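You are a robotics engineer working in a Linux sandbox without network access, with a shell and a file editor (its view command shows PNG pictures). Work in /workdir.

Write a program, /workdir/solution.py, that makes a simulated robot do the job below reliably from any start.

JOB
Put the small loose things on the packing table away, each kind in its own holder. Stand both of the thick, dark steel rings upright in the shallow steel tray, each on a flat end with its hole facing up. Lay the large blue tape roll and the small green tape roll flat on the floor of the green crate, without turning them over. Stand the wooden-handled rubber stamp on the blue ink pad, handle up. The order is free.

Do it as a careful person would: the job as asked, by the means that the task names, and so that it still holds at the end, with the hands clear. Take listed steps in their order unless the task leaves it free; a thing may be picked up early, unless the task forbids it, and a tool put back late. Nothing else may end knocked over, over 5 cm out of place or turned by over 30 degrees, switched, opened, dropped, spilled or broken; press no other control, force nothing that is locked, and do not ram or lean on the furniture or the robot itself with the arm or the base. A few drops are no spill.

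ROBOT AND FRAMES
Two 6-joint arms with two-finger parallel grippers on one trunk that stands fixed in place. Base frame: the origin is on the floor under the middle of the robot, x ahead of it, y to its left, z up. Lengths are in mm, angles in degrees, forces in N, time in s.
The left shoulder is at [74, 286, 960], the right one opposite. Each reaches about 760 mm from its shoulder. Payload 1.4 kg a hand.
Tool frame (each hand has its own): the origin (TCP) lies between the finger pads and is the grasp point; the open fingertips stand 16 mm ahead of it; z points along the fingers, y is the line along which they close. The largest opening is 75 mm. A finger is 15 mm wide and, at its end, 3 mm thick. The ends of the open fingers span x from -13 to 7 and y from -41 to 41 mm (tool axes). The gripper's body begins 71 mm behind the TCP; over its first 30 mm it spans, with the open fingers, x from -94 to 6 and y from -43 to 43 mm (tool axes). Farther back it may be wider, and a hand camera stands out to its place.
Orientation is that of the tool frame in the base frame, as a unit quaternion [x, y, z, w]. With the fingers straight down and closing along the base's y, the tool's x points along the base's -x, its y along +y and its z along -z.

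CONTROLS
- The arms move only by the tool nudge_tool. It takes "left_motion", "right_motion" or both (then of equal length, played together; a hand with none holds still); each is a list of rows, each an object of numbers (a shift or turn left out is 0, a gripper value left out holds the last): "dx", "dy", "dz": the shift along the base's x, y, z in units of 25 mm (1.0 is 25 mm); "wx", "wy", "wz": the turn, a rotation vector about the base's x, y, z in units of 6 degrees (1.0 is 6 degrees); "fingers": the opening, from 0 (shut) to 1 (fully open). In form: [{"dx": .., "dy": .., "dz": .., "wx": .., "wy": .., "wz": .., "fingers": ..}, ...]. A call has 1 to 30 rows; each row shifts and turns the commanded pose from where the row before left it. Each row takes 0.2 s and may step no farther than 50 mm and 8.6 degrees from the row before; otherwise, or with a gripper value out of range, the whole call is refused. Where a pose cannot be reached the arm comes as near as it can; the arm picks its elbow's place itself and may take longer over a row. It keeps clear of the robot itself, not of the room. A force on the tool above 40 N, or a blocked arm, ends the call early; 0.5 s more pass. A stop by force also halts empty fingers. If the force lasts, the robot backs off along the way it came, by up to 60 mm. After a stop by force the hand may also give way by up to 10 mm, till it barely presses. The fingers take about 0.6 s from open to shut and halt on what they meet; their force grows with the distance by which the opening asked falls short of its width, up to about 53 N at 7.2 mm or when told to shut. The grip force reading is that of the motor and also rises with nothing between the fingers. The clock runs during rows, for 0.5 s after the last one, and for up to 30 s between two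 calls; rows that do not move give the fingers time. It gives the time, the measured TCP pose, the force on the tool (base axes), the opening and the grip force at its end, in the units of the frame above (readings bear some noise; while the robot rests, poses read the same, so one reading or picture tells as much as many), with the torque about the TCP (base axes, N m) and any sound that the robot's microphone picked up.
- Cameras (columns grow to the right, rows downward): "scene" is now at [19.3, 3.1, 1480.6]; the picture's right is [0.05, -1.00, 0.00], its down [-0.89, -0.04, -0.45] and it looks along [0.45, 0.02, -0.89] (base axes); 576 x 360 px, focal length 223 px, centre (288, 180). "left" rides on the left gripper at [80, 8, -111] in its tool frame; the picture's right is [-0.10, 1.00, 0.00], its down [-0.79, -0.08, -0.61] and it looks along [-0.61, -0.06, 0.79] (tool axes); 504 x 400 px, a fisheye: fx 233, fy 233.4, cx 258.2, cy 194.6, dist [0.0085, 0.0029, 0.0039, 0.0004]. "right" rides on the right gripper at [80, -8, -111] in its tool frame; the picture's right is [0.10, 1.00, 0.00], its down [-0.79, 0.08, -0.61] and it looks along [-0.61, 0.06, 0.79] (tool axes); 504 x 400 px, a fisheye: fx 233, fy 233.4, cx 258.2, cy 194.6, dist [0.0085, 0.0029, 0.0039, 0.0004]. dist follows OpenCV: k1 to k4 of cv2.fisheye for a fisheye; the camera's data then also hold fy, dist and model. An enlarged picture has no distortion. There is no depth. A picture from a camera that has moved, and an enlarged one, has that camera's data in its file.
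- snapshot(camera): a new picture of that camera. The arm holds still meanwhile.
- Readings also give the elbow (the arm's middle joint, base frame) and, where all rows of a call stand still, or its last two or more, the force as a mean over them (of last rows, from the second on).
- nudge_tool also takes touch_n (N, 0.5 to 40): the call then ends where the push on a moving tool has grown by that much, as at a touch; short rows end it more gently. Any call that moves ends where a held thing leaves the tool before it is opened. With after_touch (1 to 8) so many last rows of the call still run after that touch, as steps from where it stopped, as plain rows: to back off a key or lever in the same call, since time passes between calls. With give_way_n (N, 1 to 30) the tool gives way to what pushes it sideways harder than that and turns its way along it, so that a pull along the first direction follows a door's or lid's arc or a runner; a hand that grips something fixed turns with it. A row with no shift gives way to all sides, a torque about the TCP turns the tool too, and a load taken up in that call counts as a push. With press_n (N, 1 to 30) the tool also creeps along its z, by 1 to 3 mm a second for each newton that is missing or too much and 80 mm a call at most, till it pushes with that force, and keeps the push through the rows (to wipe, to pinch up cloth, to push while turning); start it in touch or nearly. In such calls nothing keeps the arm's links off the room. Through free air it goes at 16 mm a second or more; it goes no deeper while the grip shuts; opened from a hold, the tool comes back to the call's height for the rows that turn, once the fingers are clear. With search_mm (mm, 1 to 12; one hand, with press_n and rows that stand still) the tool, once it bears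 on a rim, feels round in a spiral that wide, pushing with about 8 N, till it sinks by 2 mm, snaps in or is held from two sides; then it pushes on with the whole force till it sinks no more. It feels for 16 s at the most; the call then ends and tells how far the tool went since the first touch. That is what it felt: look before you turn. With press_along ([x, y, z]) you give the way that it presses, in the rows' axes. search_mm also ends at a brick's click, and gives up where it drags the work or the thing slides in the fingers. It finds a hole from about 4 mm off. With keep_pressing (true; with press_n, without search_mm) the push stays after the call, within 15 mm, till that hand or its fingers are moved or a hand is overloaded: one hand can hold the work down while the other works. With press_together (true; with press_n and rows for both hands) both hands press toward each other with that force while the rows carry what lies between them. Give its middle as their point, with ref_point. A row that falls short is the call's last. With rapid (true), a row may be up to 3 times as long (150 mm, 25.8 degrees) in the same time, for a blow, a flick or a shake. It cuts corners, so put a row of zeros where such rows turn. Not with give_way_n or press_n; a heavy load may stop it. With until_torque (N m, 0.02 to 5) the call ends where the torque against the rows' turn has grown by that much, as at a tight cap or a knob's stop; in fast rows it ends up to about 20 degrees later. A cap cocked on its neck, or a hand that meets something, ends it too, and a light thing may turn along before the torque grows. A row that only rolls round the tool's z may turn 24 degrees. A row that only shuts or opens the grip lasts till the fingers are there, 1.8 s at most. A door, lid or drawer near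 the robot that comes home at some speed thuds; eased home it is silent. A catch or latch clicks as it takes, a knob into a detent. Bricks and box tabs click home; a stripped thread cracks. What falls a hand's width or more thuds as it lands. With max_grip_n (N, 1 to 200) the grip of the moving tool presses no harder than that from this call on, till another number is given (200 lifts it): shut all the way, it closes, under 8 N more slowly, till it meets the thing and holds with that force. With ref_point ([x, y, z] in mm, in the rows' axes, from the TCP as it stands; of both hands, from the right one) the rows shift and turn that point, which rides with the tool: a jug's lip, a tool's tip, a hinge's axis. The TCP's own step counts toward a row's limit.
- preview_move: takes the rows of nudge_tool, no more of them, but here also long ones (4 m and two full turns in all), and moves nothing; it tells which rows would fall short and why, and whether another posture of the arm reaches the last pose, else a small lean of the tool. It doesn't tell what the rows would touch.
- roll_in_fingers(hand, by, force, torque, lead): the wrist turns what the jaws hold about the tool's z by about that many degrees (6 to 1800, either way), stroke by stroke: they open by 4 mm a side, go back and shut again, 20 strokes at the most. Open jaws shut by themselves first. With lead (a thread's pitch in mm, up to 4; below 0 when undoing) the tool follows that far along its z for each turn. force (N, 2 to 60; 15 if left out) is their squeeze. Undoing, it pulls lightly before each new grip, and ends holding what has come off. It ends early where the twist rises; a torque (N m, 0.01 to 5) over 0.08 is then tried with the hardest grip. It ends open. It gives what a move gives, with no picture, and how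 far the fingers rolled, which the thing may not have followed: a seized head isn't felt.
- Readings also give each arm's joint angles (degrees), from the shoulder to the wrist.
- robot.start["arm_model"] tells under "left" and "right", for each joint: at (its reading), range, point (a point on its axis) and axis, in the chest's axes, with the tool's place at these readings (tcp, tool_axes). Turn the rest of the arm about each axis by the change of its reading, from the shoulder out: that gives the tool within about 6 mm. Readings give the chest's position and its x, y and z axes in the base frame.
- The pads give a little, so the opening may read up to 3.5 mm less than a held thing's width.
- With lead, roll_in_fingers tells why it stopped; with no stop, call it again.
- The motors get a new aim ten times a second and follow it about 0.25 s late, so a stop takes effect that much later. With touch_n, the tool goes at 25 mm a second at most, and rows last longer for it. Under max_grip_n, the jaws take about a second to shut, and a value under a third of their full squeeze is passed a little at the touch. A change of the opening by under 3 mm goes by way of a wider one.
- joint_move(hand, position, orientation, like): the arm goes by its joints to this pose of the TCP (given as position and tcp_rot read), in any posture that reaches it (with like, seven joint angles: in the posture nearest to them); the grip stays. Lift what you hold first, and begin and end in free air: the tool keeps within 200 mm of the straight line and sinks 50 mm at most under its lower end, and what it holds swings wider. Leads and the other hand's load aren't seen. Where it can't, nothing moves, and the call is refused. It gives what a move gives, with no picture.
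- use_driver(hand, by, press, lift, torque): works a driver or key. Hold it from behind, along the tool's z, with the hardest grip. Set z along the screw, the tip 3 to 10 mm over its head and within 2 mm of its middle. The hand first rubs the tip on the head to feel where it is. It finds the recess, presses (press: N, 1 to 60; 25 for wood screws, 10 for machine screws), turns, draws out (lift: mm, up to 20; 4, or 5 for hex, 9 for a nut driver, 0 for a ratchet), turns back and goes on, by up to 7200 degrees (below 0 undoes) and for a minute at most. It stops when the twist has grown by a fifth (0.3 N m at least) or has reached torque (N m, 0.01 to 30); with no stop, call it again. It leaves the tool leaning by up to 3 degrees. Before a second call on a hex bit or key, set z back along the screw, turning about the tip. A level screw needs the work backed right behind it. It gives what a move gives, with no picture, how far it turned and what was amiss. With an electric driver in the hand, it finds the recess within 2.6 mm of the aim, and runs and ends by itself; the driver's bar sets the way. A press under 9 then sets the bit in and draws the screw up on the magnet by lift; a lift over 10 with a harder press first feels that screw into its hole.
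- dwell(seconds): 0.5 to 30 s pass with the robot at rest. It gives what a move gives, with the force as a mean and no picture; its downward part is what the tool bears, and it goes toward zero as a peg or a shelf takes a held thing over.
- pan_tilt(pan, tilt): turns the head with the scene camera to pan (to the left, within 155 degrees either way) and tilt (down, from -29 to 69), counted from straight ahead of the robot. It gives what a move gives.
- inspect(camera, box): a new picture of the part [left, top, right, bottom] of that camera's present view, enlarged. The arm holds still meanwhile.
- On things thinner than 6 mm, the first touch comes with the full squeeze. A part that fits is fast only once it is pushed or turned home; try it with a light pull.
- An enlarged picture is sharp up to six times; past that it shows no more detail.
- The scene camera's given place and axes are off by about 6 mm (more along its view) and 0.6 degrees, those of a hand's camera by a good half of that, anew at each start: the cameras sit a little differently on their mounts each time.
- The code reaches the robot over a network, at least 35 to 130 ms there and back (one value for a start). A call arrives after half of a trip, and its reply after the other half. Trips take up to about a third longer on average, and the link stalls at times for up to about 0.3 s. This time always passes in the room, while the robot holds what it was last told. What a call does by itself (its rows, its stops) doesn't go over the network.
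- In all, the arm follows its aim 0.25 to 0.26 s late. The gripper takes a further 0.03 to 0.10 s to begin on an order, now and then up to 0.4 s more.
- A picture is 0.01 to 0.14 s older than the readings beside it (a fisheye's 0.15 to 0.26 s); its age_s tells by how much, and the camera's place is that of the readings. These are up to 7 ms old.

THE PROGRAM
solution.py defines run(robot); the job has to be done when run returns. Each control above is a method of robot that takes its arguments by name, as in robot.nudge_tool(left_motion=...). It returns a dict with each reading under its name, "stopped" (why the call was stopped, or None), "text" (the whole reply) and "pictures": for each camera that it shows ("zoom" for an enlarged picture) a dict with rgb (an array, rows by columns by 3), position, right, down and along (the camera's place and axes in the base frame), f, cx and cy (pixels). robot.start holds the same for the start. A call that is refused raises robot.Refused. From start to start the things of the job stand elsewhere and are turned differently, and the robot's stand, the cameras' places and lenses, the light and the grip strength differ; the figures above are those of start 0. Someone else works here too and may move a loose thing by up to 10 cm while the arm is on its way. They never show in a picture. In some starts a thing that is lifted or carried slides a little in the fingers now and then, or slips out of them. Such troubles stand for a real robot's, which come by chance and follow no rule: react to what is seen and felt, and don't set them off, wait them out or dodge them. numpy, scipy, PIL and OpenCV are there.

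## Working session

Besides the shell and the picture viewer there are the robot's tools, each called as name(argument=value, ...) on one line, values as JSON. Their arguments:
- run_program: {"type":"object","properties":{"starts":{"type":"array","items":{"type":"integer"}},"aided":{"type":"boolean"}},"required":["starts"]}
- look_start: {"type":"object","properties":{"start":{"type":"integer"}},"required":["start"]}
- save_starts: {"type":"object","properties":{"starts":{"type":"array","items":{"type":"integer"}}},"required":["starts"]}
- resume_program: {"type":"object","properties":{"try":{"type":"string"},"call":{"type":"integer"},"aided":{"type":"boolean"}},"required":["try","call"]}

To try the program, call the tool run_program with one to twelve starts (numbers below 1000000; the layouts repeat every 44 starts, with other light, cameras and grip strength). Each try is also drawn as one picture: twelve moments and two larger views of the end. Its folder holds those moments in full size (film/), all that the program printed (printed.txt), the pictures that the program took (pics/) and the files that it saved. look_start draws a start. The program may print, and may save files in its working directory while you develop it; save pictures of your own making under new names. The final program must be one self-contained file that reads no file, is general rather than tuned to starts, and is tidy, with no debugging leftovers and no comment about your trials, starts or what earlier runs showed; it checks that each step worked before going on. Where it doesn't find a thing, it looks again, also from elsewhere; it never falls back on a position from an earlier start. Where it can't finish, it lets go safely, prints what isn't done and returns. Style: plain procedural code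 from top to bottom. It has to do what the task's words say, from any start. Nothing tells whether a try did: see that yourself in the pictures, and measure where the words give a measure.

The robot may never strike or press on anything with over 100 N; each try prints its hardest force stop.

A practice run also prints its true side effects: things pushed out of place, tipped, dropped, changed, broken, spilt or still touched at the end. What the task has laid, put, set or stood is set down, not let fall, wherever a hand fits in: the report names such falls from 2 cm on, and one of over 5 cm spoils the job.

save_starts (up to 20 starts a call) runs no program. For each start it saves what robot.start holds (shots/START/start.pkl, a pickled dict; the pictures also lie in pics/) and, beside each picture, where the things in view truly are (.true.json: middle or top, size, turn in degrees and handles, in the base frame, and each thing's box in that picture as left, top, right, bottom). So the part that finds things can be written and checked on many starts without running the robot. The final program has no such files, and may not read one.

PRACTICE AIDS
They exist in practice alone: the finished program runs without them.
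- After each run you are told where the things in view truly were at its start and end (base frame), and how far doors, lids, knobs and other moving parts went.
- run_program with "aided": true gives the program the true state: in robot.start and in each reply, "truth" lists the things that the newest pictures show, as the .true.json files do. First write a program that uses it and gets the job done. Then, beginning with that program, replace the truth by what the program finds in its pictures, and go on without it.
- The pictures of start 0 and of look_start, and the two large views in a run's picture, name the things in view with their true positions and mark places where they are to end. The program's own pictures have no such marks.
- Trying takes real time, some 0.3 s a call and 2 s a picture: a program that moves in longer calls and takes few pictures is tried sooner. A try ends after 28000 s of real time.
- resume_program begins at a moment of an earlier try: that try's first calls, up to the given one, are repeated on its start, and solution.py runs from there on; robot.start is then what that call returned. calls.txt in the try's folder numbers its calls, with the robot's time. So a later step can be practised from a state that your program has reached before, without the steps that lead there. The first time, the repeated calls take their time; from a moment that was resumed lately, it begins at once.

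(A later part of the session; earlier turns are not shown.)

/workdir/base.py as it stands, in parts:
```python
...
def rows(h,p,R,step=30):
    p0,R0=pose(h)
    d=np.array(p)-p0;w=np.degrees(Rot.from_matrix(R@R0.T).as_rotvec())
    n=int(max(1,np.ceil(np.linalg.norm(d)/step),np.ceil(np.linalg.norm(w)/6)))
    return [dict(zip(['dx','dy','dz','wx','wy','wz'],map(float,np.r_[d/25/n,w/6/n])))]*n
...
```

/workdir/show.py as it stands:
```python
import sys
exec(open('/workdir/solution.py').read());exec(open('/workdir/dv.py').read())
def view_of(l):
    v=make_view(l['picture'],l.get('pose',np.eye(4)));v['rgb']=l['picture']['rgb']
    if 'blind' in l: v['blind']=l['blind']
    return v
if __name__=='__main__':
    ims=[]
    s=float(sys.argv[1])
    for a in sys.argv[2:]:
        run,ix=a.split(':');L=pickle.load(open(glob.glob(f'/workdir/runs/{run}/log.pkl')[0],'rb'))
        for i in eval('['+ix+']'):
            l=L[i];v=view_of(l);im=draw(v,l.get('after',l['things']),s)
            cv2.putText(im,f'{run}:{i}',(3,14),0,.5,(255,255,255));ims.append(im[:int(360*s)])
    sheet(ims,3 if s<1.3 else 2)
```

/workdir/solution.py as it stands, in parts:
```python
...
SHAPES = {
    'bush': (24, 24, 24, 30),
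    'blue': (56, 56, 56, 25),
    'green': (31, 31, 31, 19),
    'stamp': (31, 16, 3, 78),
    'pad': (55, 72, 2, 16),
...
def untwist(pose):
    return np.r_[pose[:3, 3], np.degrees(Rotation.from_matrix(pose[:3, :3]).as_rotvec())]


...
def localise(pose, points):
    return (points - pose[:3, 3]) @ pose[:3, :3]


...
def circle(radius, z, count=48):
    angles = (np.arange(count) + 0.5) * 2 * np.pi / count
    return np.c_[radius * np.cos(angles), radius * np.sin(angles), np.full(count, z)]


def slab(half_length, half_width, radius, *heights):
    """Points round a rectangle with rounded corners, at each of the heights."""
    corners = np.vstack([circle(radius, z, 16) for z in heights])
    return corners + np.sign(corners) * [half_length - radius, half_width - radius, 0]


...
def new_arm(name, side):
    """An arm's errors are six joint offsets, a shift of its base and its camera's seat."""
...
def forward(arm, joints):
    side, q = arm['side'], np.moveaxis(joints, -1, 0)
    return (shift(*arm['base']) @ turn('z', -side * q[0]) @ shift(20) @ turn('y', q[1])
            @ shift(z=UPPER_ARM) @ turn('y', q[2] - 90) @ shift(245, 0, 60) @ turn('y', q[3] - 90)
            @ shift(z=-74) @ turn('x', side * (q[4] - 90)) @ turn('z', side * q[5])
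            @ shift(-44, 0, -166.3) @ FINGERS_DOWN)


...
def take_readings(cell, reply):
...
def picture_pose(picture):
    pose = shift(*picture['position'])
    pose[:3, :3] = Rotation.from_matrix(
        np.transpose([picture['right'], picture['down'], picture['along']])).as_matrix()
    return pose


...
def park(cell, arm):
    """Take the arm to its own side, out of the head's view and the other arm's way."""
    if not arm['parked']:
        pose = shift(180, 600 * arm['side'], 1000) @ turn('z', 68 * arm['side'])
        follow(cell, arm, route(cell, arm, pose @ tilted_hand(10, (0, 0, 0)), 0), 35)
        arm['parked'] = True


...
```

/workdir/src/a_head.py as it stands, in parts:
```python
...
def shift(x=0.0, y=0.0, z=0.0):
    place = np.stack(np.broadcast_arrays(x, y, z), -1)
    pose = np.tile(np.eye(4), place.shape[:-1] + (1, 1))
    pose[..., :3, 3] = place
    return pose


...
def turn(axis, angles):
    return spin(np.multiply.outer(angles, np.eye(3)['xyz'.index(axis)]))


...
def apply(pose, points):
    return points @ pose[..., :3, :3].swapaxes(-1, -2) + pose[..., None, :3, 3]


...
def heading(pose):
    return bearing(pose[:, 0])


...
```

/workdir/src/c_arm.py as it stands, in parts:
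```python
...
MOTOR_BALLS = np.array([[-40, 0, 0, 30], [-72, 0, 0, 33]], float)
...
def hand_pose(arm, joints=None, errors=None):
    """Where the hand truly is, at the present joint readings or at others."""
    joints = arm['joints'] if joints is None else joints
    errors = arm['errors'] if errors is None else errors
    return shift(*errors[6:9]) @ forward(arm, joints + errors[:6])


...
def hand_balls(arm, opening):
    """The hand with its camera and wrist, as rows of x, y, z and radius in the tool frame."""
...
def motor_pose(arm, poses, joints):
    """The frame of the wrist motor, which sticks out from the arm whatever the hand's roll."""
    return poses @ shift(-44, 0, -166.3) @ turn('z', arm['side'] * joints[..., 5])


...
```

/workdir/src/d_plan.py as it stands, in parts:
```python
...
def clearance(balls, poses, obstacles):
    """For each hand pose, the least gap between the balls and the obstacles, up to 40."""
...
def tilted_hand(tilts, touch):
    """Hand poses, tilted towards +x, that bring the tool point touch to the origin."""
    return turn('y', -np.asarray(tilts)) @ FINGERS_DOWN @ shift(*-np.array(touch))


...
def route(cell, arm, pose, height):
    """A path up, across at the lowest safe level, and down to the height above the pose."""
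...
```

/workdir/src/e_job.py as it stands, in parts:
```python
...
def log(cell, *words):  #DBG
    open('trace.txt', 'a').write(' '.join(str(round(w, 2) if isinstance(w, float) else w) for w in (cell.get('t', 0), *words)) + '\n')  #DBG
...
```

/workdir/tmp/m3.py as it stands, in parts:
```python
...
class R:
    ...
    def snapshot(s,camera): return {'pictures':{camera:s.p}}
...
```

View /workdir/runs/037_start41/pics/000_scene.png

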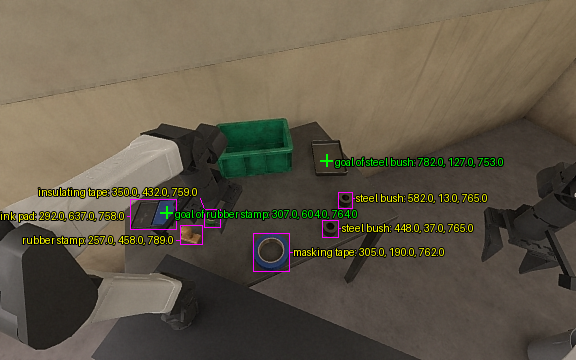

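```bash
cd /workdir && grep -v CREEP runs/036_start129/trace.txt | cut -c1-240 | sed -n 18,110p
```

```text
104.0 hold 29.6 0.7 0.98 [-0.1  0.   0.1 -0.2  0.2 -0. ] lean 0.4 [(np.float64(0.67), np.float64(0.96))]
106.9 pressed [0.5 0.7 3.1] [1.9 1.8 6.2] (array([-49.3,  36.6,  93.3,  51.2,  74.7, -69.2]), np.float64(121.48448067383566), np.float64(36.795270334454656))
109.9 eased stamp [ 0.7 -0.3  0.4] [0. 0. 0.] [-0.2  0.   0.4] [-0.9 -0.1 -1.2]
115.9 look 8 left [302.  611.9 894.2] corr [ 1.5  1.1 -0.6 -0.1  0.  -0.2] cr0.2/1.0 pa0.7/1.0 bl1.0/1.0 gr1.0/1.0 st1.0/0.8 bu0.2/0.8 bu1.0/1.0
115.9 set stamp [ 1.5 -0.5  0. ] 1.0 0.78
115.9 station in place tray inf
115.9 station [-179.3  -15.9] 22.75
115.9 CARRY bush None 6.14
115.9 GRASP bush left [575.5  17.2 769.4] (array([28.9, 67.9, 53.8, 29.6, 87.5, -1.1]), np.float64(32.30266768702194), np.float64(39.760087581978716))
135.7 look 9 left [562.6   6.7 855.6] corr [ 10.9 -16.1   2.    0.8   0.6  -0.1] tr1.0/0.7 bu1.0/1.0
141.9 look 10 left [577.7  13.3 812.6] corr [ 0.3 -1.3  0.2  0.  -0.   0.1] tr1.0/0.8 bu1.0/1.0
149.0 down [-0.   0.2 -0.7 -0.1  0.3  0. ] [ 0.1 -0.6  1.5]
152.3 look 11 left [576.3  17.8 770.4] corr [-0.1 -0.2 -0.4 -0.1 -0.1  0. ] tr0.8/0.7 bu1.0/1.0
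152.3 error [-0.2  0.2  0.9]
154.0 width 44.3
156.6 place [420. 150. 750.] 5.27 5.25
163.9 look 12 left [407.3 155.5 826.5] corr [-3.5  0.1 -1.6 -0.  -0.4 -0.1] cr0.6/0.7 tr0.2/0.9 bl0.3/1.0 bu1.0/1.0
163.9 hold 44.3 0.8 1.0 [-1.   0.3  0.3 -0.   0.1 -0.1] lean 1.6 []
171.0 look 13 left [414.3 151.6 794.7] corr [ 0.2  0.8 -0.2 -0.   0.  -0.1] cr0.5/0.8 tr0.3/0.9 bl0.4/0.9 bu0.9/1.0
171.0 hold 44.3 0.8 1.0 [-0.3  0.2  0.1 -0.1  0.1  0. ] lean 0.6 []
174.2 pressed [ 4.1 -1.4 -1.3] [-0.2  0.2  2.4] (array([ 21.5,  30. , 125.9,  -4.8,  89.2,   0.7]), np.float64(227.02160666415904), np.float64(29.105297764612814))
177.2 eased bush [-0.9 -0.3 -0.5] [ 0.7 -0.3  0.5] [-2.   0.4  1.2] [-2.2  1.4  1. ]
183.2 look 14 left [416.9 151.8 837.7] corr [-1.  -0.1 -0.1  0.1 -0.1 -0.1] cr0.5/0.9 tr0.4/0.8 bl0.1/0.9 bu1.0/1.0 bu1.0/1.0
183.2 set bush [-0.1  0.2  0. ] 1.0 0.98
183.2 SLIDE tray [782.  129.9] 22.67 [602.7 113.3] inf [-61.5  63.   26. ]
183.2 SETBACK no way to slide the steel tray
193.1 survey 15 cr[675.8 421.8]1.0/1.0 pa[290.5 642. ]0.8/1.0 tr[782.  129.9]1.0/0.9 bl[303.1 192.2]1.0/1.0 gr[348.7 434.6]1.0/1.0 st[307.2 609.5]1.0/0.8 bu[419.9 150.1]1.0/1.0 bu[446.6  38.3]1.0/0.9
193.1 station in place tray inf
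193.1 station [-154.5  -92.3] 34.16
193.1 SLIDE tray [782.  129.9] 22.67 [627.5  37.6] 29.95 [-72.   64.5  25.4]
193.1 GRASP tray left [690.7 161.7 775.4] (array([ 15.5,  79.3,  35.6,  23.9, 106.9,  15.5]), np.float64(9.098820258155286), np.float64(21.627180401603475))
211.7 look 16 left [683.6 160.7 849.9] corr [ 8.5  1.4 -0.2 -0.1  0.7  0.2] cr0.4/0.6 tr1.0/0.8
217.6 look 17 left [684.4 163.1 800.4] corr [ 3.1  3.1 -4.3 -0.4  0.   0.1] cr0.5/0.7 tr0.9/0.8
223.9 unsettled [-4.4  1.  -1.8 -0.2 -0.6 -0.4]
227.1 down [30.7  4.7 10.6 -0.  -0.8 -0. ] [10.  -2.8 -3.7]
230.3 look 18 left [705.9 158.2 770.5] corr [-1.   0.1  0.7  0.1 -0.  -0.3] cr0.4/0.3 tr0.6/0.5
230.3 error [ 4.9  2.3 -4.8]
236.3 SETBACK the left arm fell short of its goal
249.9 relocate pad [290.5 642.  750. ] 0.83 0.24 (array([267.4, 636.8, 750. ]), np.float64(0.9))
249.9 relocate crate [679.6 420.8 750. ] 1.0 0.01 None
249.9 survey 19 pa[267.4 636.8]0.8/0.9 tr[793. 126.]1.0/0.7 bl[303.1 192.2]1.0/1.0 gr[348.7 434.6]1.0/1.0 bu[419.9 150.1]1.0/0.9 bu[446.6  38.3]1.0/0.9 cr[398.7 725.6]0.9/0.7 st[283.2 602.8]1.0/0.9
249.9 station in place tray inf
249.9 station [0. 0.] inf
249.9 SETBACK no place for the steel ring is in reach
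261.4 survey 20 pa[267.4 636.8]0.8/0.9 tr[793. 126.]1.0/0.7 bl[303.1 192.2]1.0/1.0 gr[348.7 434.6]1.0/1.0 bu[419.9 150.1]1.0/0.9 bu[446.6  38.3]1.0/0.9 cr[398.7 725.6]0.9/0.8 st[283.2 602.8]1.0/0.9
261.4 station in place tray inf
261.4 station [0. 0.] inf
261.4 SETBACK no place for the steel ring is in reach
269.6 relocate tray [793. 126. 750.] 1.0 0.65 (array([765.6, 126.7, 750. ]), np.float64(0.86))
269.6 survey 21 pa[267.4 636.8]0.8/0.9 tr[765.6 126.7]1.0/0.9 bl[303.1 192.2]1.0/1.0 gr[348.7 434.6]1.0/1.0 bu[419.9 150.1]1.0/1.0 bu[446.6  38.3]1.0/0.9 cr[398.7 725.6]0.9/0.8 st[283.2 602.8]1.0/0.9
269.6 station in place tray inf
269.6 station [-161.7  133.9] 24.23
269.6 SLIDE tray [765.6 126.7] 20.93 [603.9 260.6] 22.34 [-72.2  63.8  25.4]
269.6 GRASP tray left [675.4 160.4 775.4] (array([ 16.8,  78.5,  36. ,  25.2, 111.6,  20. ]), np.float64(8.485880028920121), np.float64(21.957118017447385))
291.5 look 22 left [678.8 156.6 872.2] corr [-2.3 -1.1 -2.7  0.2 -0.2 -0. ] tr0.9/0.8
297.5 look 23 left [676.6 157.4 815.9] corr [ 1.4 -3.   0.8  0.1  0.1  0.3] tr1.0/0.9
303.6 unsettled [ 3.1  2.5  1.  -0.3  0.2  0. ]
307.1 down [-0.5  0.  -0.8  0.   0.  -0.1] [-2.5  0.4  1.5]
310.5 look 24 left [672.7 161.4 776.1] corr [ 0.4 -0.4 -0.2  0.  -0.1  0. ] tr0.8/0.9
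310.5 error [-1.5 -0.9  0.7]
312.0 width 2.7
318.2 slid 2.7 [ 0.4 -1.3  1.6  0.3  0.1  0.2] [ 4.3 -1.4 -2.4]
326.1 look 25 left [514.1 295.6 863.9] corr [-5.1  2.3 -2.6 -0.1 -0.5 -0.2] tr1.0/0.8
326.1 holder [ -7.5 -12.1   0.    0.    0.   -7.5] vs predicted [ 0.7 -1.8  1.5  0.  -0.1 -0.1]
326.1 station in place tray inf
326.1 station [-29.8   3. ] 4.28
326.1 SLIDE tray [601.2 246.6] 13.46 [571.3 249.7] 3.39 [-98.   26.5  26. ]
326.1 GRASP tray left [499.7 249.6 776. ] (array([  8. ,  57.3,  67.2,  57.8,  79.2, -68.7]), np.float64(52.06231265793906), np.float64(30.173256068868753))
336.6 look 26 left [504.  248.6 858.4] corr [-0.4  4.4  4.7 -0.6 -0.  -0. ] tr0.9/0.7 bl1.0/1.0 bu1.0/1.0
342.7 look 27 left [501.9 248.7 820.8] corr [-1.7  0.3 -0.4 -0.1  0.1  0.2] tr0.9/0.6 bl1.0/1.0 bu0.9/1.0
347.2 down [-1.   0.3 -1.2 -0.3 -0.  -0. ] [ 0.6 -0.5  2.6]
350.5 look 28 left [499.7 250.6 777.1] corr [ 0.4 -0.4  0.1  0.1  0.1 -0.1] tr0.8/0.7 bl0.8/1.0 bu0.5/1.0
350.5 error [0.1 0.2 1.1]
352.1 width 2.9
354.0 slid 2.9 [-0.3  2.1 -0.1 -0.6 -0.1 -0. ] [ 6.5  0.  -0.4]
361.9 look 29 left [471.5 253.2 860.1] corr [-0.7  0.2 -0.7 -0.1 -0.   0.1] tr0.9/0.8 bl1.0/1.0 bu0.6/1.0
361.9 holder [4.  0.8 0.  0.  0.  0. ] vs predicted [ 1.6  1.  -1.2  0.1  0.5 -0.1]
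361.9 station in place tray inf
361.9 station [-25.7  15.5] 4.2
361.9 SLIDE tray [575.  251.3] 13.47 [549.3 266.8] 2.43 [-61.5  63.   26. ]
361.9 GRASP tray left [500.5 298.3 776. ] (array([-0.2, 56.3, 68.5, 52.2, 90.3, 12.7]), np.float64(54.480337414878136), np.float64(35.78731635551193))
372.0 look 30 left [498.5 294.7 861.1] corr [ 2.2 -3.   1.4  0.7  0.2  0.3] tr0.8/0.7 gr0.1/0.0 bu0.6/1.0 cr0.1/1.0
378.3 look 31 left [505.7 296.  820.3] corr [ 0.1  0.6 -0.5  0.1 -0.  -0.1] tr0.8/0.7 bu0.2/0.7 cr0.1/0.8
384.6 down [-2.3 -0.7 -0.1  0.1 -0.6 -0.1] [0.  0.  0.9]
387.9 look 32 left [508.3 295.9 776.4] corr [ 0.8 -0.2 -0.5  0.   0.1  0.1] tr0.6/0.7
387.9 error [-0.7 -0.3  0.4]
389.4 width 2.7
391.4 slid 2.7 [-0.1 -3.1  0.8  0.3 -0.1 -0.4] [ 5.8 -1.8 -1.4]
399.2 look 33 left [476.2 313.1 857.7] corr [-2.5  1.2 -0.2  0.1 -0.4 -0. ] tr0.8/0.8 gr0.4/0.9 bu0.7/1.0 cr0.2/0.8
399.2 holder [-1.7 -6.7  0.   0.   0.   0.1] vs predicted [-2.  -3.4  0.1  0.4  0.1  0. ]
399.2 station in place tray inf
399.2 station [-25.9  15.2] 4.02
399.2 SLIDE tray [549.3 259.9] 13.53 [523.4 275.2] 2.47 [-61.5  63.   26. ]
```

```bash
cd /workdir && ls runs/036_start129 runs/036_start129/film; grep -n "" runs/036_start129/calls.txt | awk '$0 ~ /t=?/ {print}' | sed -n 95,150p | cut -c1-200; python3 - <<'E'
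import pickle,numpy as np
np.set_printoptions(precision=1,suppress=True,linewidth=200)
M=pickle.load(open('runs/036_start129/moves.pkl','rb'))
for m in M:
    if 195<m['t']<262: print(m['t'],m['arm'],'goal',m['goal'],'aim',m['aim'],'got',m['got'],'sag',m['sag'],m['force'])
E
```

```text
runs/036_start129:
calls.txt
film
film.png
log.pkl
moves.pkl
pics
printed.txt
solution.py
trace.txt

runs/036_start129/film:
00_0s.png
01_44s.png
02_93s.png
03_124s.png
04_154s.png
05_200s.png
06_287s.png
07_355s.png
08_441s.png
09_546s.png
10_751s.png
11_842s.png
119:119 208.4 s nudge_tool
120:120 208.5 s snapshot
122:122 209.9 s snapshot
124:124 211.8 s snapshot
125:125 214.3 s nudge_tool
126:126 214.4 s snapshot
128:128 215.8 s snapshot
130:130 217.6 s snapshot
131:131 219.5 s nudge_tool
132:132 221.1 s nudge_tool
133:133 222.5 s nudge_tool
134:134 223.9 s nudge_tool
135:135 227.1 s nudge_tool
136:136 227.1 s snapshot
138:138 228.6 s snapshot
140:140 230.4 s snapshot
141:141 232.1 s nudge_tool
142:142 233.5 s nudge_tool
143:143 234.9 s nudge_tool
144:144 236.3 s nudge_tool
145:145 237.2 s joint_move
146:146 240.9 s nudge_tool
147:147 247.5 s nudge_tool
148:148 248.8 s nudge_tool
149:149 249.9 s pan_tilt
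150:150 250.0 s inspect
151:151 250.1 s inspect
152:152 261.4 s pan_tilt
153:153 261.5 s inspect
154:154 261.6 s inspect
155:155 269.6 s pan_tilt
156:156 269.6 s inspect
157:157 269.7 s inspect
158:158 287.2 s nudge_tool
159:159 288.2 s nudge_tool
160:160 288.3 s snapshot
162:162 289.7 s snapshot
164:164 291.5 s snapshot
165:165 294.2 s nudge_tool
166:166 294.3 s snapshot
168:168 295.7 s snapshot
170:170 297.6 s snapshot
171:171 299.1 s nudge_tool
172:172 300.6 s nudge_tool
173:173 302.2 s nudge_tool
174:174 303.6 s nudge_tool
175:175 307.1 s nudge_tool
176:176 307.2 s snapshot
178:178 308.7 s snapshot
180:180 310.5 s snapshot
181:181 312.0 s nudge_tool
182:182 318.2 s nudge_tool
183:183 319.6 s nudge_tool
184:184 322.8 s nudge_tool
185:185 322.8 s snapshot
187:187 324.3 s snapshot
208.4 left goal [ 15.5  71.8  32.2  33.3 107.   15.4] aim [ 15.5  72.4  31.2  34.  106.8  15.3] got [ 15.6  72.7  30.6  34.4 106.8  15.2] sag [-0.  -0.1  0.6 -0.3  0.1  0.2] [ 8.7 -2.9  0.5]
214.3 left goal [ 15.5  79.4  25.6  31.6 107.2  15.5] aim [ 15.5  79.6  25.4  31.8 107.1  15.4] got [ 15.5  80.7  25.5  32.3 107.1  15.4] sag [-0.   0.4 -0.2  0.2  0.   0.2] [ 2.6 -1.6 -0.5]
219.5 left goal [ 15.4  78.5  30.5  23.  107.2  15.5] aim [ 15.4  76.9  31.1  22.1 107.6  15.6] got [ 15.5  76.3  31.7  21.8 107.5  15.7] sag [-0.   1.  -0.2  0.6 -0.   0.2] [-14.1   4.5   0.8]
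221.1 left goal [ 15.4  78.5  30.5  23.  107.2  15.5] aim [ 15.4  79.1  29.7  23.5 106.8  15. ] got [ 15.5  79.2  28.8  23.7 107.1  15.2] sag [-0.  -0.1  0.4 -0.   0.1  0.2] [ 2.3 -0.2  0.5]
222.5 left goal [ 15.4  78.5  30.5  23.  107.2  15.5] aim [ 15.4  77.6  31.3  22.4 107.5  15.7] got [ 15.5  78.2  31.6  22.6 107.5  15.7] sag [ 0.   0.3 -0.5  0.3  0.   0.1] [-7.1  2.1  0.4]
223.9 left goal [ 15.4  78.5  30.5  23.  107.2  15.5] aim [ 15.3  78.9  30.   23.4 106.7  15. ] got [ 15.5  79.4  29.3  23.8 106.9  15.3] sag [0.  0.1 0.1 0.1 0.2 0.2] [ 0.4 -0.4 -0.1]
227.1 left goal [ 15.4  86.6  22.5  24.4 107.2  15.6] aim [ 15.4  86.5  22.7  24.4 107.   15.6] got [ 15.5  89.1  22.   26.2 107.3  15.6] sag [ 0.   0.6 -0.5  0.4 -0.   0.1] [10.  -2.8 -3.7]
232.1 left goal [ 15.9  88.9  15.1  34.4 108.   16.4] aim [ 16.1  88.8  15.3  34.3 108.4  16.6] got [ 15.7  87.4  18.3  30.7 108.2  16.3] sag [ 0.   0.6 -0.5  0.4 -0.   0.1] [-1.5  1.4 -0.1]
233.5 left goal [ 15.9  88.9  15.1  34.4 108.   16.4] aim [ 16.2  89.6  14.3  36.  107.6  16.4] got [ 15.8  87.7  17.6  32.7 107.8  16.3] sag [-0.1 -0.1  1.1 -1.2  0.1  0. ] [-1.4  0.3  0.8]
234.9 left goal [ 15.9  88.9  15.1  34.4 108.   16.4] aim [ 16.2  90.1  14.3  36.  108.4  16.5] got [ 15.9  87.5  17.7  30.9 108.2  16.6] sag [-0.1 -0.7  2.3 -1.2 -0.   0. ] [-3.1  1.8  2.1]
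236.3 left goal [ 15.9  88.9  15.1  34.4 108.   16.4] aim [ 16.1  90.6  14.3  36.  107.6  16. ] got [ 15.8  85.9  14.7  28.7 108.4  16.4] sag [-0.1 -1.2  2.5 -1.2  0.1  0.1] [-1.3  0.4  7.2]
240.9 left goal [ 15.9  75.3  25.5  21.8 109.2  16.7] aim [ 16.1  77.1  22.6  23.4 109.1  16.6] got [ 16.   76.7  22.7  22.7 109.3  16.7] sag [-0.1 -1.2  2.5 -1.2  0.1  0.1] [-1.   0.4  1.3]
248.8 left goal [-62.4  14.2  83.7  77.5  89.5   4.7] aim [-62.4  14.2  82.9  78.7  89.1   4.3] got [-62.1  14.1  85.   78.   89.5   4.9] sag [-0.1 -0.5  1.1 -0.7  0.1  0.1] [-1.1 -2.5 -4.1]
```

```bash
cd /workdir && python3 - <<'E'
import cv2,numpy as np
a=[cv2.imread(f'runs/036_start129/film/{n}.png') for n in ('05_200s','06_287s')]
print(a[0].shape)
cv2.imwrite('tmp/g.png',np.hstack(a))
E
cat runs/036_start129/printed.txt | head -20
cat > tmp/d50.py <<'E'
exec(open('show.py').read().split("if __name__")[0])
L=pickle.load(open('runs/036_start129/log.pkl','rb'))
l=L[18];arm=l['arm'];things=l['after']
arm['joints']=np.array([16.,76.7,22.7,22.7,109.3,16.7])
cell={'things':things,'arms':[arm]}
pose = shift(180, 600 * arm['side'], 1000) @ turn('z', 68 * arm['side'])
p=route(cell,arm,pose@tilted_hand(10,(0,0,0)),0)
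print(arm['errors'],hand_pose(arm)[:3,3])
for j in p: print(j,hand_pose(arm,j)[:3,3],np.degrees(np.arccos(-hand_pose(arm,j)[2,2])).round())
for t in things: print(t['kind'],t['pose'][:3,3],heading(t['pose']))
E
OMP_NUM_THREADS=1 python3 tmp/d50.py
```

```text
(400, 640, 3)
Setback: no way to slide the steel tray
Setback: the left arm fell short of its goal
Setback: no place for the steel ring is in reach
Setback: no place for the steel ring is in reach
Setback: no way to slide the steel tray
Setback: no way to slide the steel tray
Setback: no way to slide the steel tray
Setback: no way to slide the steel tray
Setback: no way to slide the steel tray
Setback: no way to slide the steel tray
Setback: no way to slide the steel tray
Setback: no way to slide the steel tray
Setback: no way to slide the steel tray
Setback: no way to slide the steel tray
Setback: no way to slide the steel tray
Setback: no way to slide the steel tray
Setback: no way to slide the steel tray
Setback: no way to slide the steel tray
Setback: no way to slide the steel tray
Not done: steel tray not in its place. Last trouble: no way to slide the steel tray.
[  0.1   0.3  -1.5  -4.2   1.6   0.6 -37.5   4.1  -2.1   0.9  -1.2   5.    0.1   0.   -0. ] [725.9 150.5 899. ]
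[ 16.   73.2  27.4  20.  109.4  16.6] [725.9 150.5 914.5] 67.0
[ 16.   70.6  30.2  18.2 109.4  16.5] [725.9 150.5 930. ] 68.0
[-62.3  14.3  83.6  77.5  89.4   5.1] [ 180.  600. 1000.] 10.0
crate [679.6 420.8 750. ] 119.11306030462886
pad [290.5 642.  750. ] 24.8683730524618
tray [793. 126. 750.] 23.849374062004326
blue [303.1 192.2 750. ] 1.5300231609206187
green [348.7 434.6 750. ] 0.4345204120882452
stamp [307.2 609.5 764. ] 24.96966113877463
bush [419.9 150.1 750. ] 9.867281427772
bush [446.6  38.3 750. ] -0.38752731308139365
```

View /workdir/tmp/g.png

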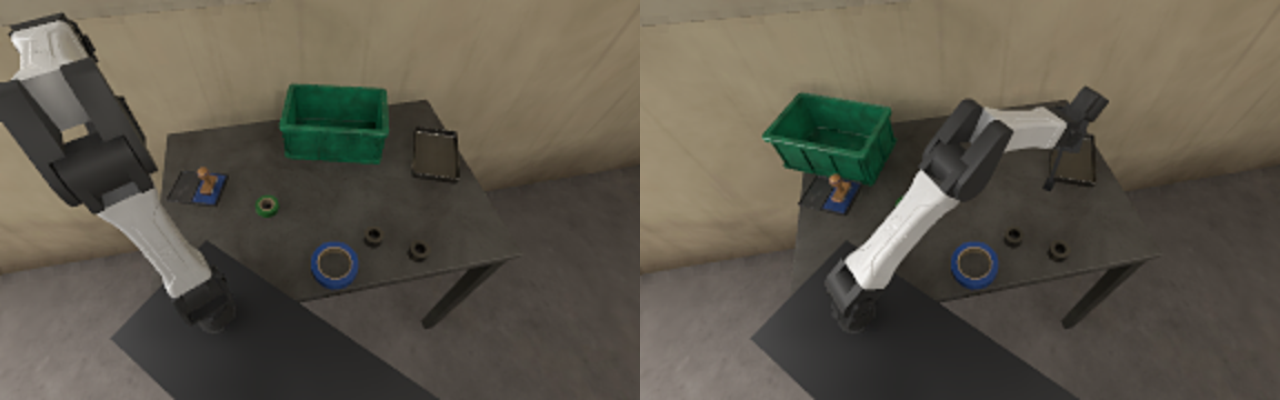

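```bash
cd /workdir && cat >> tmp/d50.py <<'E'
crate=[t for t in things if t['kind']=='crate']
balls=hand_balls(arm,40)
for name,e in (('now',arm['errors']),('look15',L[14]['arm']['errors']),('look17',L[17]['arm']['errors']),('look22',L[22]['arm']['errors']),('look25',L[25]['arm']['errors'])):
    J=np.linspace(p[1],p[2],40)[:22]
    P=hand_pose(arm,J,e)
    print(name,e[:9]);print('  ',clearance(balls,P,crate).round());print('  ',clearance(MOTOR_BALLS,motor_pose(arm,P,J),crate).round())
P=hand_pose(arm,J)
for j,q in zip(J,P):
    b=apply(q,balls[:,:3]);k=(b[:,2]-balls[:,3]).argmin();print(j[0].round(),q[:3,3],b[k],balls[k])
E
OMP_NUM_THREADS=1 python3 tmp/d50.py | tail -38
```

```text
bush [446.6  38.3 750. ] -0.38752731308139365
now [  0.1   0.3  -1.5  -4.2   1.6   0.6 -37.5   4.1  -2.1]
   [40. 40. 40. 40. 40. 40. 40. 40. 40. 40. 40. 40. 40. 40. 40. 40. 40. 40. 40. 40. 40. 40.]
   [40. 40. 40. 40. 40. 40. 40. 40. 40. 40. 40. 40. 40. 40. 40. 40. 40. 40. 40. 40. 40. 40.]
look15 [  0.2  -0.6  -0.2  -5.2   1.5   0.6 -27.5   3.4  -1.2]
   [40. 40. 40. 40. 40. 40. 40. 40. 40. 40. 40. 40. 40. 40. 40. 40. 40. 40. 40. 40. 40. 40.]
   [40. 40. 40. 40. 40. 40. 40. 40. 40. 40. 40. 40. 40. 40. 40. 40. 40. 40. 40. 40. 40. 40.]
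look17 [  0.2  -0.   -0.8  -4.7   1.3   0.7 -31.6   3.8  -2.2]
   [40. 40. 40. 40. 40. 40. 40. 40. 40. 40. 40. 40. 40. 40. 40. 40. 40. 40. 40. 40. 40. 40.]
   [40. 40. 40. 40. 40. 40. 40. 40. 40. 40. 40. 40. 40. 40. 40. 40. 40. 40. 40. 40. 40. 40.]
look22 [  0.    0.2  -1.4  -4.2   1.5   0.9 -36.6   4.4  -2.3]
   [40. 40. 40. 40. 40. 40. 40. 40. 40. 40. 40. 40. 40. 40. 40. 40. 40. 40. 40. 40. 40. 40.]
   [40. 40. 40. 40. 40. 40. 40. 40. 40. 40. 40. 40. 40. 40. 40. 40. 40. 40. 40. 40. 40. 40.]
look25 [  0.4   0.1  -1.5  -4.2   1.4   0.7 -36.3   3.7  -2.1]
   [40. 40. 40. 40. 40. 40. 40. 40. 40. 40. 40. 40. 40. 40. 40. 40. 40. 40. 40. 40. 40. 40.]
   [40. 40. 40. 40. 40. 40. 40. 40. 40. 40. 40. 40. 40. 40. 40. 40. 40. 40. 40. 40. 40. 40.]
16.0 [725.9 150.5 930. ] [578.5 129.4 892.7] [  90.    9. -124.   17.]
14.0 [725.3 175.4 931.4] [577.6 150.8 897.8] [  90.    9. -124.   17.]
12.0 [723.5 200.1 932.9] [575.6 172.1 903. ] [  90.    9. -124.   17.]
10.0 [720.6 224.6 934.4] [572.7 193.  908.2] [  90.    9. -124.   17.]
8.0 [716.6 248.7 935.9] [568.9 213.6 913.5] [  90.    9. -124.   17.]
6.0 [711.4 272.5 937.4] [564.1 233.8 918.9] [  90.    9. -124.   17.]
4.0 [705.2 296.  939. ] [558.4 253.6 924.3] [  90.    9. -124.   17.]
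2.0 [697.9 318.9 940.5] [551.9 272.9 929.7] [  90.    9. -124.   17.]
-0.0 [689.5 341.3 942.1] [544.5 291.7 935.2] [  90.    9. -124.   17.]
-2.0 [680.2 363.2 943.7] [536.3 309.9 940.8] [  90.    9. -124.   17.]
-4.0 [669.9 384.4 945.4] [527.3 327.5 946.4] [  90.    9. -124.   17.]
-6.0 [658.6 404.9 947. ] [654.5 428.2 932.4] [ 7. 23. 14.  0.]
-8.0 [646.5 424.7 948.7] [641.4 447.8 934. ] [ 7. 23. 14.  0.]
-10.0 [633.5 443.8 950.4] [627.5 466.7 935.7] [ 7. 23. 14.  0.]
-12.0 [619.8 462.  952.1] [612.8 484.6 937.4] [ 7. 23. 14.  0.]
-14.0 [605.3 479.4 953.8] [622.  462.9 938.9] [  7. -23.  14.   0.]
-16.0 [590.1 495.9 955.5] [606.8 479.6 940.4] [  7. -23.  14.   0.]
-18.0 [574.2 511.5 957.3] [591.  495.5 942. ] [  7. -23.  14.   0.]
-20.0 [557.8 526.2 959.1] [574.6 510.4 943.5] [  7. -23.  14.   0.]
-22.0 [540.8 539.8 960.9] [557.7 524.3 945.1] [  7. -23.  14.   0.]
-24.0 [523.4 552.5 962.7] [540.3 537.2 946.8] [  7. -23.  14.   0.]
-26.0 [505.5 564.2 964.5] [522.5 549.1 948.5] [  7. -23.  14.   0.]
```

```bash
cd /workdir && cp solution.py tmp/dev_036.py && python3 - <<'E'
import pickle,numpy as np
src=open('tmp/dev_036.py').read()
L=pickle.load(open('runs/036_start129/log.pkl','rb'))
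l=L[18]
err=l['arm']['errors'].tolist()
things=[dict(kind=t['kind'],pose=t['pose'].tolist(),fallen=False) for t in l['after']]
src+=f'''
def run(robot):
    cell={{'robot':robot,'arms':[new_arm('left',1),new_arm('right',-1)],'things':[dict(t,pose=np.array(t['pose'])) for t in {things!r}],'moves':[],'log':[]}}
    arm=cell['arms'][0];arm['errors']=np.array({err!r})
    take_readings(cell,robot.start)
    arm['aim']=np.array([16.1,77.1,22.6,23.4,109.1,16.6]);arm['sag']=np.array([-0.1,-1.2,2.5,-1.2,0.1,0.1])
    robot.snapshot(camera='scene');robot.snapshot(camera='left')
    def send(cell,arm,rows):
        for k in range(0,len(rows),4):
            r=robot.nudge_tool(left_motion=rows[k:k+4]);take_readings(cell,r)
            print(k,arm['joints'],hand_pose(arm)[:3,3],arm['force'],r['stopped'])
            robot.snapshot(camera='scene')
    globals()['send']=send
    print(arm['joints'],hand_pose(arm)[:3,3])
    park(cell,arm)
'''
open('solution.py','w').write(src)
E
```

```text
(no output)
```

resume_program(try="036_start129", call=146)

```text
start 129: the program ran to its end; ended at 254 s after 20 calls; force stops 0; side effects: green tote was pushed out of place; picture: runs/038_start129/film.png
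truly, at the start (base frame, mm): steel bush middle [582.0, 13.0, 765.0], turned -60.0 degrees; steel tray top [782.0, 127.0, 753.0], turned 22.0 degrees; steel bush middle [448.0, 37.0, 765.0], turned -25.0 degrees; masking tape middle [305.0, 190.0, 762.0], turned -65.0 degrees; insulating tape middle [350.0, 432.0, 759.0], turned -54.0 degrees; rubber stamp middle [257.0, 458.0, 789.0], turned 94.0 degrees; ink pad top [307.0, 604.0, 764.0], turned 25.0 degrees; ink pad middle [292.0, 637.0, 758.0], turned 25.0 degrees
truly, at the end (base frame, mm): steel bush middle [422.0, 147.0, 765.0], turned -43.0 degrees; steel tray top [764.0, 130.0, 753.0], turned 22.0 degrees; steel bush middle [448.0, 37.0, 765.0], turned -25.0 degrees; masking tape middle [305.0, 190.0, 762.0], turned -65.0 degrees; insulating tape middle [350.0, 432.0, 759.0], turned -54.0 degrees; rubber stamp middle [309.0, 605.0, 803.0], turned 25.0 degrees; ink pad top [307.0, 604.0, 764.0], turned 25.0 degrees; ink pad middle [292.0, 637.0, 758.0], turned 25.0 degrees; bright green crate middle [576.0, 575.0, 815.0], turned -60.0 degrees
[ 16.   76.7  22.7  22.7 109.3  16.7] [725.9 150.5 899. ]
0 [ 10.6  66.7  33.2  21.6 108.3  15.8] [724.9 217.5 942.1] [-7.1  1.8 -2.9] None
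4 [ -0.1  58.2  41.2  28.8 104.5  14.3] [694.6 339.7 956.1] [-14.7  -0.3  -3.2] None
8 [-11.1  52.2  47.9  40.4 101.   12.8] [624.7 448.3 940.8] [ 2.6 -1.1 -3.1] None
12 [-23.2  44.   56.   48.2  99.3  10.6] [533.6 547.5 952.2] [-4.9 -2.6 -3.9] None
16 [-34.3  35.6  62.7  56.9  96.6   9.2] [433.5 603.5 972. ] [7.1 3.8 0.9] None
20 [-45.5  27.8  69.5  65.7  93.5   7.4] [328.9 627.5 985.7] [6.5 6.3 2.9] None
24 [-56.7  19.2  77.6  74.1  90.7   5.9] [227.6 618.6 998.9] [5.6 6.1 4.1] None
28 [-62.6  15.5  81.5  78.4  89.2   4.8] [ 181.   605.  1002.5] [1.5 2.3 0.5] None
32 [-62.6  15.5  81.5  78.4  89.2   4.8] [ 181.   605.  1002.5] [1.5 2.3 2. ] None
```

```bash
cd /workdir && ls runs/038_start129 runs/038_start129/pics && python3 - <<'E'
import cv2,numpy as np,glob
f=sorted(glob.glob('runs/038_start129/pics/*scene.png'))[-10:]
print(f)
a=[cv2.resize(cv2.imread(n)[60:300,130:450],None,fx=1.5,fy=1.5) for n in f[:6]]
cv2.imwrite('tmp/g.png',np.vstack([np.hstack(a[:3]),np.hstack(a[3:])]))
E
```

```text
runs/038_start129:
calls.txt
film
film.png
pics
printed.txt
solution.py

runs/038_start129/pics:
173_scene.json
173_scene.png
174_left.json
174_left.png
176_scene.json
176_scene.png
178_scene.json
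178_scene.png
180_scene.json
180_scene.png
182_scene.json
182_scene.png
184_scene.json
184_scene.png
186_scene.json
186_scene.png
188_scene.json
188_scene.png
190_scene.json
190_scene.png
192_scene.json
192_scene.png
['runs/038_start129/pics/173_scene.png', 'runs/038_start129/pics/176_scene.png', 'runs/038_start129/pics/178_scene.png', 'runs/038_start129/pics/180_scene.png', 'runs/038_start129/pics/182_scene.png', 'runs/038_start129/pics/184_scene.png', 'runs/038_start129/pics/186_scene.png', 'runs/038_start129/pics/188_scene.png', 'runs/038_start129/pics/190_scene.png', 'runs/038_start129/pics/192_scene.png']
```

View /workdir/tmp/g.png

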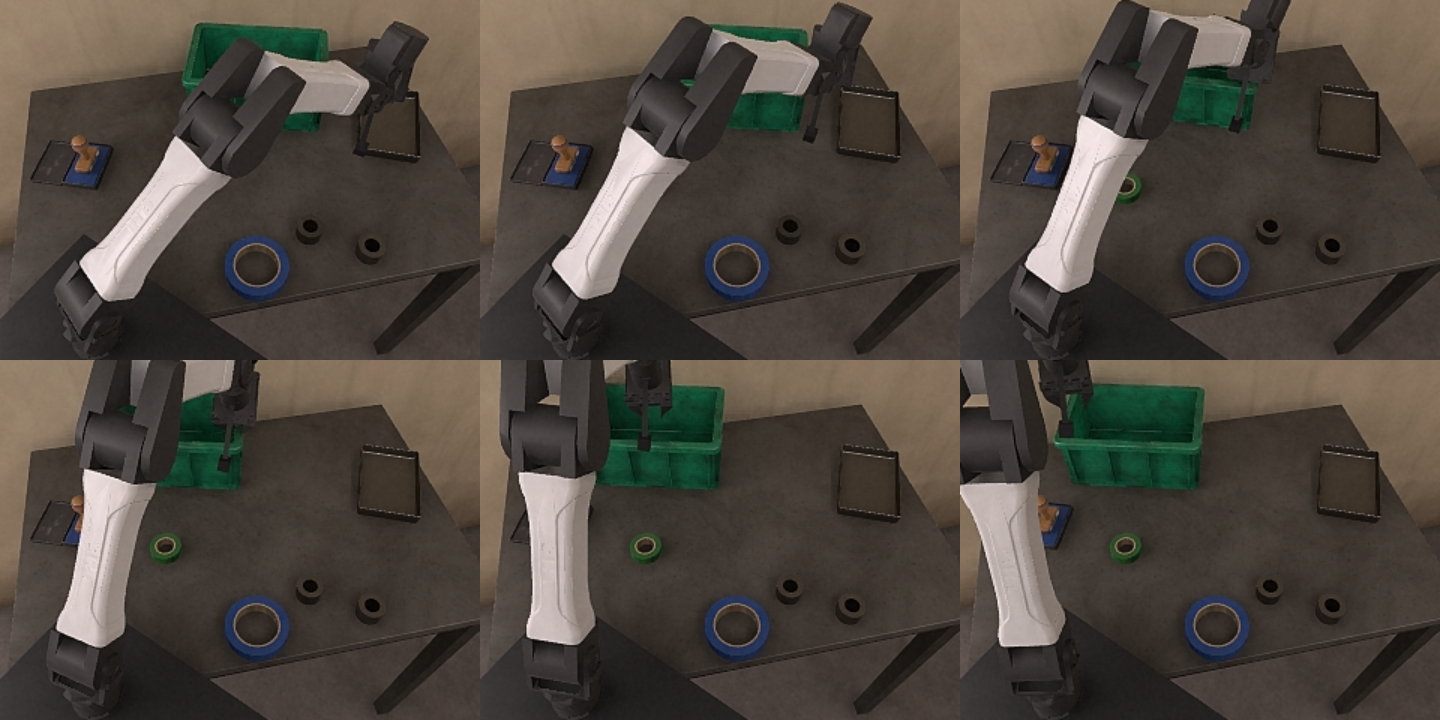

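```bash
cd /workdir && cp tmp/dev_036.py solution.py && cat runs/038_start129/pics/178_scene.json | head -30; cat > tmp/d51.py <<'E'
exec(open('show.py').read().split("if __name__")[0])
import json
L=pickle.load(open('runs/036_start129/log.pkl','rb'))
l=L[18];arm=l['arm']
J={173:[16,76.7,22.7,22.7,109.3,16.7],176:[10.6,66.7,33.2,21.6,108.3,15.8],178:[-0.1,58.2,41.2,28.8,104.5,14.3],180:[-11.1,52.2,47.9,40.4,101,12.8]}
ims=[]
for k,j in J.items():
    d=json.load(open(f'runs/038_start129/pics/{k}_scene.json'))
    rgb=cv2.imread(f'runs/038_start129/pics/{k}_scene.png')
    pose=picture_pose(d)@l['head_error']
    s=4;im=cv2.resize(rgb,None,fx=s,fy=s,interpolation=cv2.INTER_CUBIC)
    im=np.clip(im*1.6,0,255).astype(np.uint8)
    def px(p):
        q=localise(pose,p);return ((q[:,:2]/q[:,2:]*d['f']+[d['cx'],d['cy']])*s).astype(int)
    j=np.array(j);H=hand_pose(arm,j)
    for p in px(apply(H,hand_balls(arm,32)[:,:3])): cv2.circle(im,tuple(p.tolist()),2,(0,0,255),-1)
    for p in px(apply(motor_pose(arm,H,j),MOTOR_BALLS[:,:3])): cv2.circle(im,tuple(p.tolist()),3,(0,255,255),-1)
    for t in l['after']:
        if t['kind'] in ('crate',):
            for p in px(apply(t['pose'],slab(*SHAPES[t['kind']][:3],SHAPES[t['kind']][3]))): cv2.circle(im,tuple(p.tolist()),2,(255,255,0),-1)
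    ims.append(im[160:760,900:1700])
cv2.imwrite('tmp/g.png',np.vstack([np.hstack(ims[:2]),np.hstack(ims[2:])]))
E
OMP_NUM_THREADS=1 python3 tmp/d51.py
```

```text
{"position": [17.0, 41.7, 1490.8], "right": [0.5524, -0.8336, -0.0001], "down": [-0.6831, -0.4527, -0.573], "along": [0.4776, 0.3166, -0.8195], "f": 289.0, "cx": 288.0, "cy": 180.0, "age_s": 0.088}
```

View /workdir/tmp/g.png

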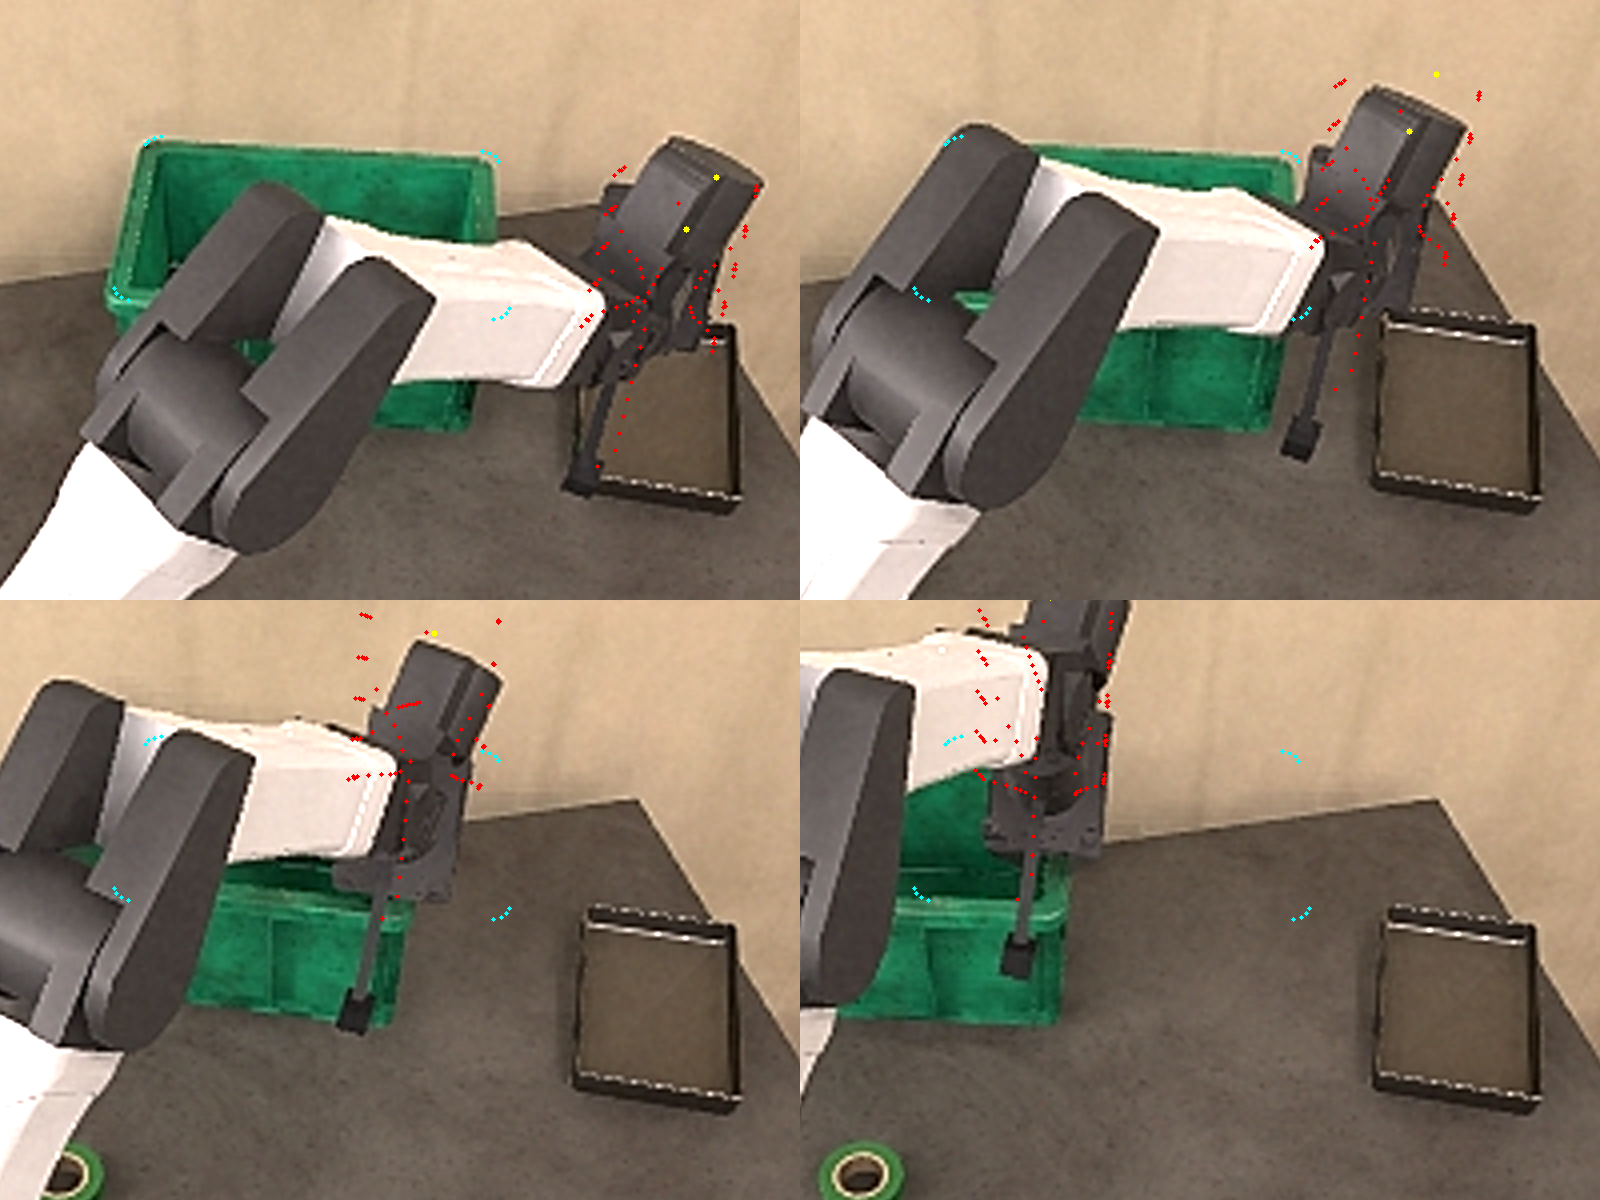

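```bash
cd /workdir && python3 - <<'E'
import pickle,numpy as np
src=open('tmp/dev_036.py').read()
L=pickle.load(open('runs/036_start129/log.pkl','rb'))
l=L[18]
err=l['arm']['errors'].tolist()
things=[dict(kind=t['kind'],pose=t['pose'].tolist(),fallen=False) for t in l['after']]
src+=f'''
def run(robot):
    cell={{'robot':robot,'arms':[new_arm('left',1),new_arm('right',-1)],'things':[dict(t,pose=np.array(t['pose'])) for t in {things!r}],'moves':[],'log':[]}}
    arm=cell['arms'][0];arm['errors']=np.array({err!r})
    take_readings(cell,robot.start)
    arm['aim']=np.array([16.1,77.1,22.6,23.4,109.1,16.6]);arm['sag']=np.zeros(6)
    out=[]
    def watch(tag):
        for w in (0,0.5,1,2):
            if w: take_readings(cell,robot.dwell(seconds=w))
            r=robot.snapshot(camera='scene');p=r['pictures']['scene']
            out.append((tag,r['t'],arm['joints'],p,robot.snapshot(camera='left')['pictures']['left']))
            print(tag,r['t'],arm['joints'],arm['force'])
    watch('start')
    def go(j):
        rows=[]
        poses=forward(arm,np.linspace(arm['aim'],j,5))
        for before,after in zip(poses,poses[1:]):
            row=np.r_[(after-before)[:3,3]/25,untwist(after@np.linalg.inv(before))[3:]/6]
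            rows.append(dict(zip(('dx','dy','dz','wx','wy','wz'),row.tolist())))
        arm['aim']=np.array(j,float);send(cell,arm,rows)
    for j in ([16,67,33,23,109,16],[16,57,43,30,109,16],[16,47,58,40,109,16],[16,32,78,50,109,16],[16,47,58,40,109,16],[16,57,43,30,109,16],[16,67,33,23,109,16]):
        go(j);watch(str(j))
    pickle.dump(out,open('out.pkl','wb'))
'''
open('solution.py','w').write(src)
E
```

```text
(no output)
```

resume_program(try="036_start129", call=146)

```text
start 129: the program crashed; ended at 241 s after 1 calls; force stops 0; side effects: none; picture: runs/039_start129/film.png
truly, at the start (base frame, mm): steel bush middle [582.0, 13.0, 765.0], turned -60.0 degrees; steel tray top [782.0, 127.0, 753.0], turned 22.0 degrees; steel bush middle [448.0, 37.0, 765.0], turned -25.0 degrees; masking tape middle [305.0, 190.0, 762.0], turned -65.0 degrees; insulating tape middle [350.0, 432.0, 759.0], turned -54.0 degrees; rubber stamp middle [257.0, 458.0, 789.0], turned 94.0 degrees; ink pad top [307.0, 604.0, 764.0], turned 25.0 degrees; ink pad middle [292.0, 637.0, 758.0], turned 25.0 degrees
truly, at the end (base frame, mm): steel bush middle [422.0, 147.0, 765.0], turned -43.0 degrees; steel tray top [764.0, 130.0, 753.0], turned 22.0 degrees; steel bush middle [448.0, 37.0, 765.0], turned -25.0 degrees; masking tape middle [305.0, 190.0, 762.0], turned -65.0 degrees; rubber stamp middle [309.0, 605.0, 803.0], turned 25.0 degrees; ink pad top [307.0, 604.0, 764.0], turned 25.0 degrees; steel tray middle [764.0, 130.0, 762.0], turned 22.0 degrees; bright green crate middle [673.0, 421.0, 815.0], turned -61.0 degrees
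Traceback (most recent call last):
  File "solution.py", line 1722, in run
    watch('start')
    ~~~~~^^^^^^^^^
  File "solution.py", line 1720, in watch
    out.append((tag,r['t'],arm['joints'],p,robot.snapshot(camera='left')['pictures']['left']))
                    ~^^^^^
KeyError: 't'
```

```bash
cd /workdir && sed -i "s/out.append((tag,r\['t'\]/out.append((tag,w/; s/print(tag,r\['t'\]/print(tag,w/" solution.py
```

```text
(no output)
```

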